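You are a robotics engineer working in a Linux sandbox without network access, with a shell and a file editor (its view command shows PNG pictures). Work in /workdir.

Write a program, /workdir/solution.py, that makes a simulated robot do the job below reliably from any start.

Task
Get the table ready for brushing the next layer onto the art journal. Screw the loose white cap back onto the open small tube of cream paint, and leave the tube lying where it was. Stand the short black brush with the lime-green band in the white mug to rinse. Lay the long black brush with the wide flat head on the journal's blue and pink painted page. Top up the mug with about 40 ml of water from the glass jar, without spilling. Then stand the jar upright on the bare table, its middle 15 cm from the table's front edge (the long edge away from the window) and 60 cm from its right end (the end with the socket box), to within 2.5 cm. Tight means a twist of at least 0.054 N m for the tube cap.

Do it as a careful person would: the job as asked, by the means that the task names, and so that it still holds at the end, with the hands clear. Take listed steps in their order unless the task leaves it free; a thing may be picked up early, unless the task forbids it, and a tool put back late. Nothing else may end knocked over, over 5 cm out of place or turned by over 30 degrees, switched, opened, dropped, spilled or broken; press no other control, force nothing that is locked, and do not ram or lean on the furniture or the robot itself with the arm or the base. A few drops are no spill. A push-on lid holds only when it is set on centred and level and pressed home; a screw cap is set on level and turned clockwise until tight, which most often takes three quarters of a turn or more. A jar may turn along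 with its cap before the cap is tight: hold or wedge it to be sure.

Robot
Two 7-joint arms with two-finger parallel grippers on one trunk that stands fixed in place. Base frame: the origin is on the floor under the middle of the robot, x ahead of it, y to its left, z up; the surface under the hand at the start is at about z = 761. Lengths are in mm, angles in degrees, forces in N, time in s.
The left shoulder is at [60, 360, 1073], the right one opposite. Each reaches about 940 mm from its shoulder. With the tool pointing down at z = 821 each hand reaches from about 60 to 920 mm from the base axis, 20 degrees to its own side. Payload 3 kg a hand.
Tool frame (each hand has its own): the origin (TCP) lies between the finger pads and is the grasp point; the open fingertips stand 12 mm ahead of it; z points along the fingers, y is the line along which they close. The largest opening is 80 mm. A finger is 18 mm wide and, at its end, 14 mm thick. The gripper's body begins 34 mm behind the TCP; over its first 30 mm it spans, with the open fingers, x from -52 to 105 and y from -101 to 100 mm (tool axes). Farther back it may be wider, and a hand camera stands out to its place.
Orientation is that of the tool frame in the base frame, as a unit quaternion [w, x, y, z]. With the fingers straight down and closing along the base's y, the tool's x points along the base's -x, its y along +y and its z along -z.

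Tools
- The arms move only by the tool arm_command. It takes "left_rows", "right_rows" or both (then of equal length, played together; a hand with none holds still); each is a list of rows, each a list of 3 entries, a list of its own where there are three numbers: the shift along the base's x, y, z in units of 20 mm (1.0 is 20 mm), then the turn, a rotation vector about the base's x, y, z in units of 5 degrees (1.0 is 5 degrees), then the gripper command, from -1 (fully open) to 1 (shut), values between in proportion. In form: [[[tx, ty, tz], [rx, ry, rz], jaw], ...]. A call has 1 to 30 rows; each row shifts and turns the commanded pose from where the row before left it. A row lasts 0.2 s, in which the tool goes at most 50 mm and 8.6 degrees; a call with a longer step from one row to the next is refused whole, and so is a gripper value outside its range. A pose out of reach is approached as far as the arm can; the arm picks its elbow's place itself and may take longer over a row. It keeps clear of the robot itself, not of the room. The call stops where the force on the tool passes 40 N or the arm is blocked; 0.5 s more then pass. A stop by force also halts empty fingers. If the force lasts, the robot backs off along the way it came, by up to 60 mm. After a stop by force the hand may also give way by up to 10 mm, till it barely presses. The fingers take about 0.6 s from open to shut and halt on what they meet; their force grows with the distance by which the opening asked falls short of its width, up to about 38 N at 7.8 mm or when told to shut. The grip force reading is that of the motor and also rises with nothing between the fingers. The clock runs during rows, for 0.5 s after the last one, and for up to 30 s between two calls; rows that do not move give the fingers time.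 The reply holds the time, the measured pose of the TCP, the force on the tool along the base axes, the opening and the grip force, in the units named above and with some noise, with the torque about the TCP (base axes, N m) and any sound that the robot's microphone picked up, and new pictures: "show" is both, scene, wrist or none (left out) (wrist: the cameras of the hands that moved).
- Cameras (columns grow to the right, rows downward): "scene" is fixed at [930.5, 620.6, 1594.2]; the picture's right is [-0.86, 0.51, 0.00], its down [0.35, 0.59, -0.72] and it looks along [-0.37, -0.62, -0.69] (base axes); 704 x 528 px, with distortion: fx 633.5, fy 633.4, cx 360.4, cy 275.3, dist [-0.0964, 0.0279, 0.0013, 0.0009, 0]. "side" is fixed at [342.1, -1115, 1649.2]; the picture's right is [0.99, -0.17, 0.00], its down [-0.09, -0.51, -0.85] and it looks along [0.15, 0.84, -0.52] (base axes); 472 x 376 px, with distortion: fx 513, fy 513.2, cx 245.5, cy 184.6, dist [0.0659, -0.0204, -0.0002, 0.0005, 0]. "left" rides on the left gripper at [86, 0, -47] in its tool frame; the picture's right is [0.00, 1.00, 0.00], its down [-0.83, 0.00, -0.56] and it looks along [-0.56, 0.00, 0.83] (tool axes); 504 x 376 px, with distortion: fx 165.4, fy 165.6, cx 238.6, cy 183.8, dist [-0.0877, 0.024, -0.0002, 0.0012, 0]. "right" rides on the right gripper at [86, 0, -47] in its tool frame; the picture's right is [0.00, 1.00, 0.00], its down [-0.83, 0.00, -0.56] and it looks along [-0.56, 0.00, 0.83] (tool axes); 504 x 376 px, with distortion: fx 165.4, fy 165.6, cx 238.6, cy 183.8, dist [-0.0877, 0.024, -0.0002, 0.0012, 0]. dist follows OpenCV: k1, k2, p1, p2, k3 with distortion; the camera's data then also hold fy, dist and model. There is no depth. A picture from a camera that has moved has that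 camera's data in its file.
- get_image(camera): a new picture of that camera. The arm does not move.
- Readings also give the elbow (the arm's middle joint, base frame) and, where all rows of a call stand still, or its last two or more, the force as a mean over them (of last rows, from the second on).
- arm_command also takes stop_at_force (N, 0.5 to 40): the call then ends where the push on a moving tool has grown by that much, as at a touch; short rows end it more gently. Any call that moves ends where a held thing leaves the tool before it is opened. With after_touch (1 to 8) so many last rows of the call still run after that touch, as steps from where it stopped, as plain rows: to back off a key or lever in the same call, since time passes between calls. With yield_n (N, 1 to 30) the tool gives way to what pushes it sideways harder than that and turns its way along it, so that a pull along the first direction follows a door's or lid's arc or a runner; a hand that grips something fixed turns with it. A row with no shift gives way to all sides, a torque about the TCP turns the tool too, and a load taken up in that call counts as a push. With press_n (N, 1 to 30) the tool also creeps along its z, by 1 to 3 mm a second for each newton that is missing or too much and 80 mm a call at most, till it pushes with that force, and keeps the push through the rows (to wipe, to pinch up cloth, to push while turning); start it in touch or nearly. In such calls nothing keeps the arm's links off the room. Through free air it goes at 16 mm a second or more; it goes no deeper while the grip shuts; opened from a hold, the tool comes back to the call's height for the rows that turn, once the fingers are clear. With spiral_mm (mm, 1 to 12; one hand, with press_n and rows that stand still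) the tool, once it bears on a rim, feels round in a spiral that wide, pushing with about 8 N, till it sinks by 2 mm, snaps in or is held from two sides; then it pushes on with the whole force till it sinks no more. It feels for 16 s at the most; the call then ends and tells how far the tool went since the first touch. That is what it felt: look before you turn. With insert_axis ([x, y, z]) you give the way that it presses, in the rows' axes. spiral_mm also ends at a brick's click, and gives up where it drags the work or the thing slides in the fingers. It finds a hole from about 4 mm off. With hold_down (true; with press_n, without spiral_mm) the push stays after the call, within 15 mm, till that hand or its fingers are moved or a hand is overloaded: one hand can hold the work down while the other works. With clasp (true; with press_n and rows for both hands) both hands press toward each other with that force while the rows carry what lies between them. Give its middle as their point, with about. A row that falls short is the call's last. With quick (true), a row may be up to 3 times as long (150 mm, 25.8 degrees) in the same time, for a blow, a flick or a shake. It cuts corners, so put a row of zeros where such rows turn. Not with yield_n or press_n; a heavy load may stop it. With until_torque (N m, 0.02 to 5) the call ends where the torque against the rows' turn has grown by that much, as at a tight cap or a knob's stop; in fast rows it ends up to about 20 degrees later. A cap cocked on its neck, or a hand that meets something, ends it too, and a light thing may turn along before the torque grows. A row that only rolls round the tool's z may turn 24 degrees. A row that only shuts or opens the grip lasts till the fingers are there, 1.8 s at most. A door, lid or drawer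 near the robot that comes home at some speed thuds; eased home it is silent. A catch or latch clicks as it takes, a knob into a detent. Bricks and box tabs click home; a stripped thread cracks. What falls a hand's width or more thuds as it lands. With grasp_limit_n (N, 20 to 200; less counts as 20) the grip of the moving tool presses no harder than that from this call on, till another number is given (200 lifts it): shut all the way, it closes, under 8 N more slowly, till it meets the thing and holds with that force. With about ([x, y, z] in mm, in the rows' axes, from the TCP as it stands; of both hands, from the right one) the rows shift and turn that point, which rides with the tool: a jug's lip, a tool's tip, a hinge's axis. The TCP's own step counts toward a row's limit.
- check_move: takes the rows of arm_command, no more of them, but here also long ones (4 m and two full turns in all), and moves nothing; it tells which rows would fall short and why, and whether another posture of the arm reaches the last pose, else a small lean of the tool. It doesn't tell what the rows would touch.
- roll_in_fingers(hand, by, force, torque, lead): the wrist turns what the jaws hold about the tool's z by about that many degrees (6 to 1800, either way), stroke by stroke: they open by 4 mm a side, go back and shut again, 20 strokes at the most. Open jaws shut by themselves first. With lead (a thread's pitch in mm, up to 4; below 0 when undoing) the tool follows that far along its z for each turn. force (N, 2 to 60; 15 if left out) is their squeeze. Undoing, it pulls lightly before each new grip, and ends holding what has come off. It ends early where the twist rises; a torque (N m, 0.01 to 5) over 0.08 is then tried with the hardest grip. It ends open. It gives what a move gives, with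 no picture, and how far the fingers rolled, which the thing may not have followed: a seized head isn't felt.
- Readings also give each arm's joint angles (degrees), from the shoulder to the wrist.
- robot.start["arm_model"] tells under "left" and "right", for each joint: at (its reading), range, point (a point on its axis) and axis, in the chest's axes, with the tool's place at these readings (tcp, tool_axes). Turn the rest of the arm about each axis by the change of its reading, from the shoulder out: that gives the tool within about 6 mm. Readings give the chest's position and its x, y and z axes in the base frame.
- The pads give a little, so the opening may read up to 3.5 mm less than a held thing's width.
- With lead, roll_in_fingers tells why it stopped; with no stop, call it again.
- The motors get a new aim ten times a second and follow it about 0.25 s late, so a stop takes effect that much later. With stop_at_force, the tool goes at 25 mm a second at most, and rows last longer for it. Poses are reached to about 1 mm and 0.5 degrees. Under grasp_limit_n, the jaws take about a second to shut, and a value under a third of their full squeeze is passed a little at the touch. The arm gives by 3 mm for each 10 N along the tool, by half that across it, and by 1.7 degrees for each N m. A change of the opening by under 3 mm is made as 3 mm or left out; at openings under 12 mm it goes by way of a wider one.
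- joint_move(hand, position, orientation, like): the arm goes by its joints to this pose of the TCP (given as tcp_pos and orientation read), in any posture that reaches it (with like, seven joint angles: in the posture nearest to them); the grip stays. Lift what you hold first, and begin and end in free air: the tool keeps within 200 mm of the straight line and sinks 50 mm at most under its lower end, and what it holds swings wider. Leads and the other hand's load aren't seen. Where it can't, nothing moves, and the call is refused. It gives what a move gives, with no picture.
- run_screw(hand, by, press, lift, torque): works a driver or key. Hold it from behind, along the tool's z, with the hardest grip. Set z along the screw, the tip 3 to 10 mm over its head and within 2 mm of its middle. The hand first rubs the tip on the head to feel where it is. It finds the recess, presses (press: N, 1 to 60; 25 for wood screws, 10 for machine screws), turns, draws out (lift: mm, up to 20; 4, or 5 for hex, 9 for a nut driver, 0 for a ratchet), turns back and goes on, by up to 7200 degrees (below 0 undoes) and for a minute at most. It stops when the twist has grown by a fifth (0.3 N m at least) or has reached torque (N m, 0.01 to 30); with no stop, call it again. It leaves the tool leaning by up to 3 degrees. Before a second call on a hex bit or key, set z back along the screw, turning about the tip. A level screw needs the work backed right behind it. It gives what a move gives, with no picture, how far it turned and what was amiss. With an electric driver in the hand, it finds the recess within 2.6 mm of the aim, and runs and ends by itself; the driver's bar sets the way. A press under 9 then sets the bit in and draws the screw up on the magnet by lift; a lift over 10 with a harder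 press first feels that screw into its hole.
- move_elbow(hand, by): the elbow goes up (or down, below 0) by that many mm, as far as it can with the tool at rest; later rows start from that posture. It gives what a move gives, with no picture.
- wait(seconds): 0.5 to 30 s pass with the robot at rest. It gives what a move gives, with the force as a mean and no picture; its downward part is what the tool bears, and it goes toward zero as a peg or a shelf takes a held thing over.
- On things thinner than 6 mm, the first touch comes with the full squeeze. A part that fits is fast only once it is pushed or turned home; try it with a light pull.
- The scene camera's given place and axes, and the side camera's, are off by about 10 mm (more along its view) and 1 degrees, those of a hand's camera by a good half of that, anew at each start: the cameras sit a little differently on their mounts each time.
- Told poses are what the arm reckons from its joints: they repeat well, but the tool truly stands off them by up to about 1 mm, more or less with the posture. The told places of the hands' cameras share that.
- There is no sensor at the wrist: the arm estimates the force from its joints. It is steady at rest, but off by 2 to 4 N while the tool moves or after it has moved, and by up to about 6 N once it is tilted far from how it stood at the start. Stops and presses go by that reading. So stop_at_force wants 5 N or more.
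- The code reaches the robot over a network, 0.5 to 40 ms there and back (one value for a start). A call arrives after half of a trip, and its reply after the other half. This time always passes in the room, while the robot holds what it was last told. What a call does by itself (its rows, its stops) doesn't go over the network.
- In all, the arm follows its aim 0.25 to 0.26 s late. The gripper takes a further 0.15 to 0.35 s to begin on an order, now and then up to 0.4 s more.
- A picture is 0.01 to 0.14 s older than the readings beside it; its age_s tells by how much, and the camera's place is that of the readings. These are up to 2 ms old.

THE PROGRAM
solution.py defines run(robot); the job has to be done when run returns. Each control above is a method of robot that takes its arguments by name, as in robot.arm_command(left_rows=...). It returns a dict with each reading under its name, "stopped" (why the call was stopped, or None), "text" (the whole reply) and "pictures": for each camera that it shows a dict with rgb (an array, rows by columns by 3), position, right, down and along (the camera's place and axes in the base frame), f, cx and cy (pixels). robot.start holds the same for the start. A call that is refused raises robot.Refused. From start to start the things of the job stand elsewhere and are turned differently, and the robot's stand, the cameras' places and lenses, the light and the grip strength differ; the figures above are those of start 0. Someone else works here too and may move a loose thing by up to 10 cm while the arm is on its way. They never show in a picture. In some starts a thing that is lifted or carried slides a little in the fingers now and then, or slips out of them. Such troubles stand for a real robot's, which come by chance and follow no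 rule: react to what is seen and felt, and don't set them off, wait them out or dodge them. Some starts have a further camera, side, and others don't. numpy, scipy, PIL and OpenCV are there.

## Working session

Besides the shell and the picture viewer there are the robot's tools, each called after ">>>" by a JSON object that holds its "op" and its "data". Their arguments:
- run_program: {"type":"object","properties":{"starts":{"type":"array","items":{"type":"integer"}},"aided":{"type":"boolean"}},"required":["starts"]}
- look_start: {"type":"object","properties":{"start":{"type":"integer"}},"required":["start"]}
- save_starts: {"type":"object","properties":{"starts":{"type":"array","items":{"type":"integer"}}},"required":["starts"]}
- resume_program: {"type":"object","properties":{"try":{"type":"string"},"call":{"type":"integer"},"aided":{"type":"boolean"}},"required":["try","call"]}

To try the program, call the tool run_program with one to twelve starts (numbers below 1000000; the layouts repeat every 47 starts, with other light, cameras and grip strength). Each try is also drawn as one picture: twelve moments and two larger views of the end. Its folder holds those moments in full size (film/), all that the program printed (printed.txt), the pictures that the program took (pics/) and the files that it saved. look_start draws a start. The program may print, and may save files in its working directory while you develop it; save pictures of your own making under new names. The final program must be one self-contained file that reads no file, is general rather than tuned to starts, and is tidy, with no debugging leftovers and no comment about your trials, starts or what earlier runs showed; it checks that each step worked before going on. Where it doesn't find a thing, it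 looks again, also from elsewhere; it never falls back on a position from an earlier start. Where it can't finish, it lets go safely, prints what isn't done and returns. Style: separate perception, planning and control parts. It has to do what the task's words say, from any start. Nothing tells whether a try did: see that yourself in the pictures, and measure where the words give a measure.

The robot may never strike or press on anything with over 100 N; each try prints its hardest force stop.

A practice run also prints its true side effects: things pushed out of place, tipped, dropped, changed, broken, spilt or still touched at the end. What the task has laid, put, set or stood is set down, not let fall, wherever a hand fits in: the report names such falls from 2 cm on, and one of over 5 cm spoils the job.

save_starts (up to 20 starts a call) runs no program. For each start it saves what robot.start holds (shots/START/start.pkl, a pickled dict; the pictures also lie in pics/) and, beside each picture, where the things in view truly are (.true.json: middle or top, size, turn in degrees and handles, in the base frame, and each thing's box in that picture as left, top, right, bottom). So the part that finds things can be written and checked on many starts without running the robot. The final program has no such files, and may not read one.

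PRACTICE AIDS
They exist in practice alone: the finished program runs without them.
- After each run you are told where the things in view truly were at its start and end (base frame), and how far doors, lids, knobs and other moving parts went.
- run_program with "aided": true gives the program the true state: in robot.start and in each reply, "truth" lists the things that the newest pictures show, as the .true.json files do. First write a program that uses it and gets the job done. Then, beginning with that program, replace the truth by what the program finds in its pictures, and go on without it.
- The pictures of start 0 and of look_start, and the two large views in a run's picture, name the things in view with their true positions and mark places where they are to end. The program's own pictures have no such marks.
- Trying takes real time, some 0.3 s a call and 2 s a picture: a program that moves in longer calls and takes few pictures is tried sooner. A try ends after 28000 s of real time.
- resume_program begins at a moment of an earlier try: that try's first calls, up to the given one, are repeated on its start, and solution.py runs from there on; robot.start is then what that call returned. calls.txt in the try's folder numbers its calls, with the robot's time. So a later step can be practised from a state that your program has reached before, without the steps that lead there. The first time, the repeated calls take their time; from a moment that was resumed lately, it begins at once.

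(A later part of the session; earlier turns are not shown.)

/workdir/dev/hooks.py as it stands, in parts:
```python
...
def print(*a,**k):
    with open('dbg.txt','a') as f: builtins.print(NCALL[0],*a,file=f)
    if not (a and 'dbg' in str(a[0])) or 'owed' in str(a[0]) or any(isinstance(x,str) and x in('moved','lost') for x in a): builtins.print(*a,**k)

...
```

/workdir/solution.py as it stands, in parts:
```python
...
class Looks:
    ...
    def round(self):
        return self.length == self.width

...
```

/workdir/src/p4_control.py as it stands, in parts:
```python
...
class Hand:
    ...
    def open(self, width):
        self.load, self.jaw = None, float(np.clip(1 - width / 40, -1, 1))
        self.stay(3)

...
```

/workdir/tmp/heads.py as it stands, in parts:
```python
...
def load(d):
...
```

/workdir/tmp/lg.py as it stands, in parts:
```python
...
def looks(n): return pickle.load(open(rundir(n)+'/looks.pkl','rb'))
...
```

View /workdir/tmp/f.png

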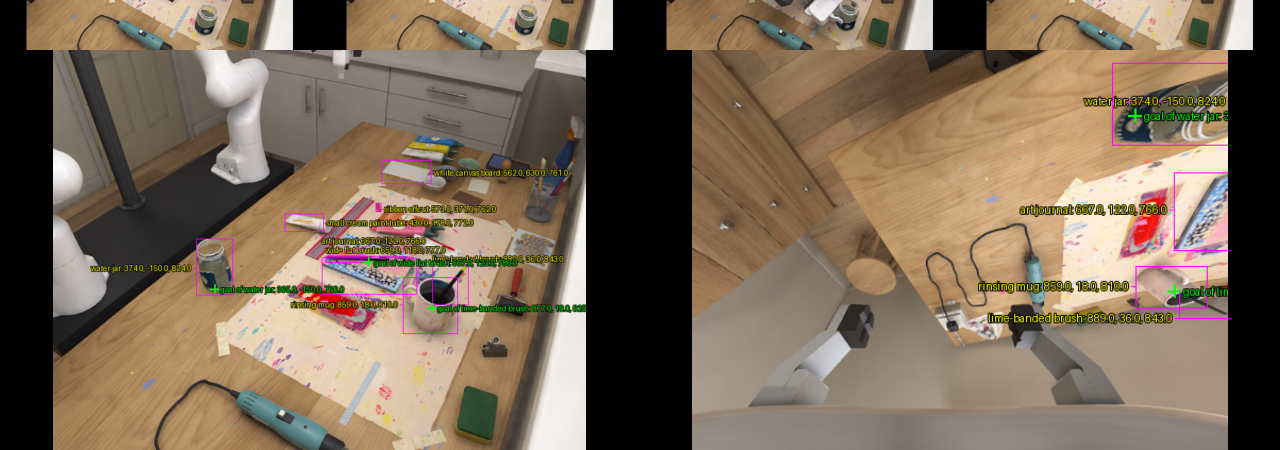

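```bash
cd /workdir; python - <<'EOF'
import pickle,glob,numpy as np
for f in sorted(glob.glob('runs/05[78]_*/looks.pkl')+glob.glob('runs/06[67]_*/looks.pkl')+glob.glob('runs/07[023]*/looks.pkl')):
    try: S=pickle.load(open(f,'rb'))
    except Exception as e: continue
    prev=None; out=[]
    for s in S:
        for t in s['truth'] or []:
            if t['name']=='clip lever':
                if prev and abs(prev[0]-t['now'])>3: out.append((prev[1],prev[2],'->',s['call'],s['where'][2:4],t['now']))
                prev=(t['now'],s['call'],s['where'][2:4])
    print(f.split('/')[1],out[:3])
EOF
```

```text
057_start128 [(194, ['close_in'], '->', 197, ['close_in'], -31.0), (197, ['close_in'], '->', 197, ['close_in'], -1.5), (197, ['close_in'], '->', 200, [], -31.0)]
057_start129 [(127, ['close_in'], '->', 130, ['close_in'], -31.0), (139, [], '->', 142, [], -1.5), (187, [], '->', 228, ['pour', 'check_jar_and_mug'], -31.0)]
057_start130 [(179, ['fetch_brush', 'close_in'], '->', 182, ['fetch_brush', 'close_in'], -31.0), (182, ['fetch_brush', 'close_in'], '->', 182, ['fetch_brush', 'close_in'], -1.5), (182, ['fetch_brush', 'close_in'], '->', 185, ['fetch_brush', 'close_in'], -31.0)]
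057_start131 [(129, ['close_in'], '->', 132, ['close_in'], -31.0), (141, [], '->', 144, [], -1.5), (188, [], '->', 197, ['water_in_jar', 'close_in'], -31.0)]
057_start132 [(190, [], '->', 231, ['pour', 'check_jar_and_mug'], -31.0)]
057_start133 [(129, ['close_in'], '->', 132, ['close_in'], -31.0), (141, [], '->', 144, [], -1.5), (190, [], '->', 199, ['water_in_jar', 'close_in'], -31.0)]
057_start134 [(253, [], '->', 298, ['pour', 'tip_jar'], -31.0)]
057_start135 [(255, ['close_in'], '->', 258, ['close_in'], -31.0), (267, [], '->', 298, ['look_around'], -1.5), (393, [], '->', 437, ['pour', 'tip_jar'], -31.0)]
057_start136 [(129, ['close_in'], '->', 132, ['close_in'], -31.0), (141, [], '->', 141, [], -1.5), (188, [], '->', 218, ['pour', 'move_jar_to_goal'], -31.0)]
057_start137 [(194, [], '->', 203, ['water_in_jar', 'close_in'], -31.0)]
057_start138 [(216, ['close_in'], '->', 219, ['close_in'], -31.0), (231, [], '->', 231, [], -1.5), (461, ['look_around'], '->', 515, ['pour', 'tip_jar'], -31.0)]
057_start139 [(126, ['close_in'], '->', 129, ['close_in'], -31.0), (138, [], '->', 141, [], -1.5), (187, [], '->', 196, ['water_in_jar', 'close_in'], -31.0)]
058_start102 [(122, ['fetch_brush', 'pinch_brush'], '->', 130, ['close_in'], -31.0), (142, [], '->', 163, ['close_in'], -1.5), (285, ['water_in_jar', 'close_in'], '->', 321, ['pour', 'check_jar_and_mug'], -31.0)]
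058_start104 [(187, [], '->', 217, ['pour', 'fetch'], -31.0)]
058_start128 [(192, ['close_in'], '->', 195, ['close_in'], -31.0), (195, ['close_in'], '->', 195, ['close_in'], -1.5), (195, ['close_in'], '->', 198, [], -31.0)]
058_start138 [(285, ['close_in'], '->', 288, ['close_in'], -31.0), (300, [], '->', 300, [], -1.5), (346, [], '->', 391, ['pour', 'tip_jar'], -31.0)]
058_start37 [(129, ['close_in'], '->', 132, ['close_in'], -31.0), (141, [], '->', 144, [], -1.5), (188, [], '->', 197, ['water_in_jar', 'close_in'], -31.0)]
058_start40 [(218, ['close_in'], '->', 221, ['close_in'], -31.0), (230, [], '->', 230, [], -1.5)]
058_start56 [(187, [], '->', 217, ['pour', 'fetch'], -31.0), (235, ['pour', 'tip_jar'], '->', 252, ['look_around'], -1.5)]
058_start75 [(423, ['look_around'], '->', 487, ['pour', 'check_jar_and_mug'], -31.0)]
066_start154 []
066_start157 []
066_start159 []
066_start163 []
067_start155 []
067_start160 []
067_start161 []
067_start164 []
070_start172 []
072_start172 []
073_start172 []
```

```bash
cd /workdir; python - <<'EOF'
import pickle,collections
for r in ('057_start128','057_start133','058_start37'):
    c=collections.Counter((tuple(round(x/10)*10 for x in t['centre']),round(t['now'])) for s in pickle.load(open(f'runs/{r}/looks.pkl','rb')) for t in s['truth'] or [] if t['name']=='clip lever')
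    print(r,dict(c))
EOF
cmp solution.py tmp/solution_074.py && python -m py_compile solution.py && echo final ok; grep -n -i "start [0-9]\|trial\|debug\|todo\|earlier run" solution.py; grep -n "^import\|^from" solution.py
```

```text
057_start128 {((720, 100, 780), -2): 47, ((1080, -100, 770), -31): 15}
057_start133 {((670, 200, 780), -2): 32, ((1030, 0, 770), -31): 17}
058_start37 {((670, 200, 780), -2): 26, ((1030, 0, 770), -31): 13}
final ok
7:import copy
8:import itertools
9:from dataclasses import dataclass, field, replace
11:import cv2
12:import numpy as np
13:from scipy import ndimage
14:from scipy.optimize import brentq, least_squares
15:from scipy.spatial import cKDTree
16:from scipy.spatial.transform import Rotation
```

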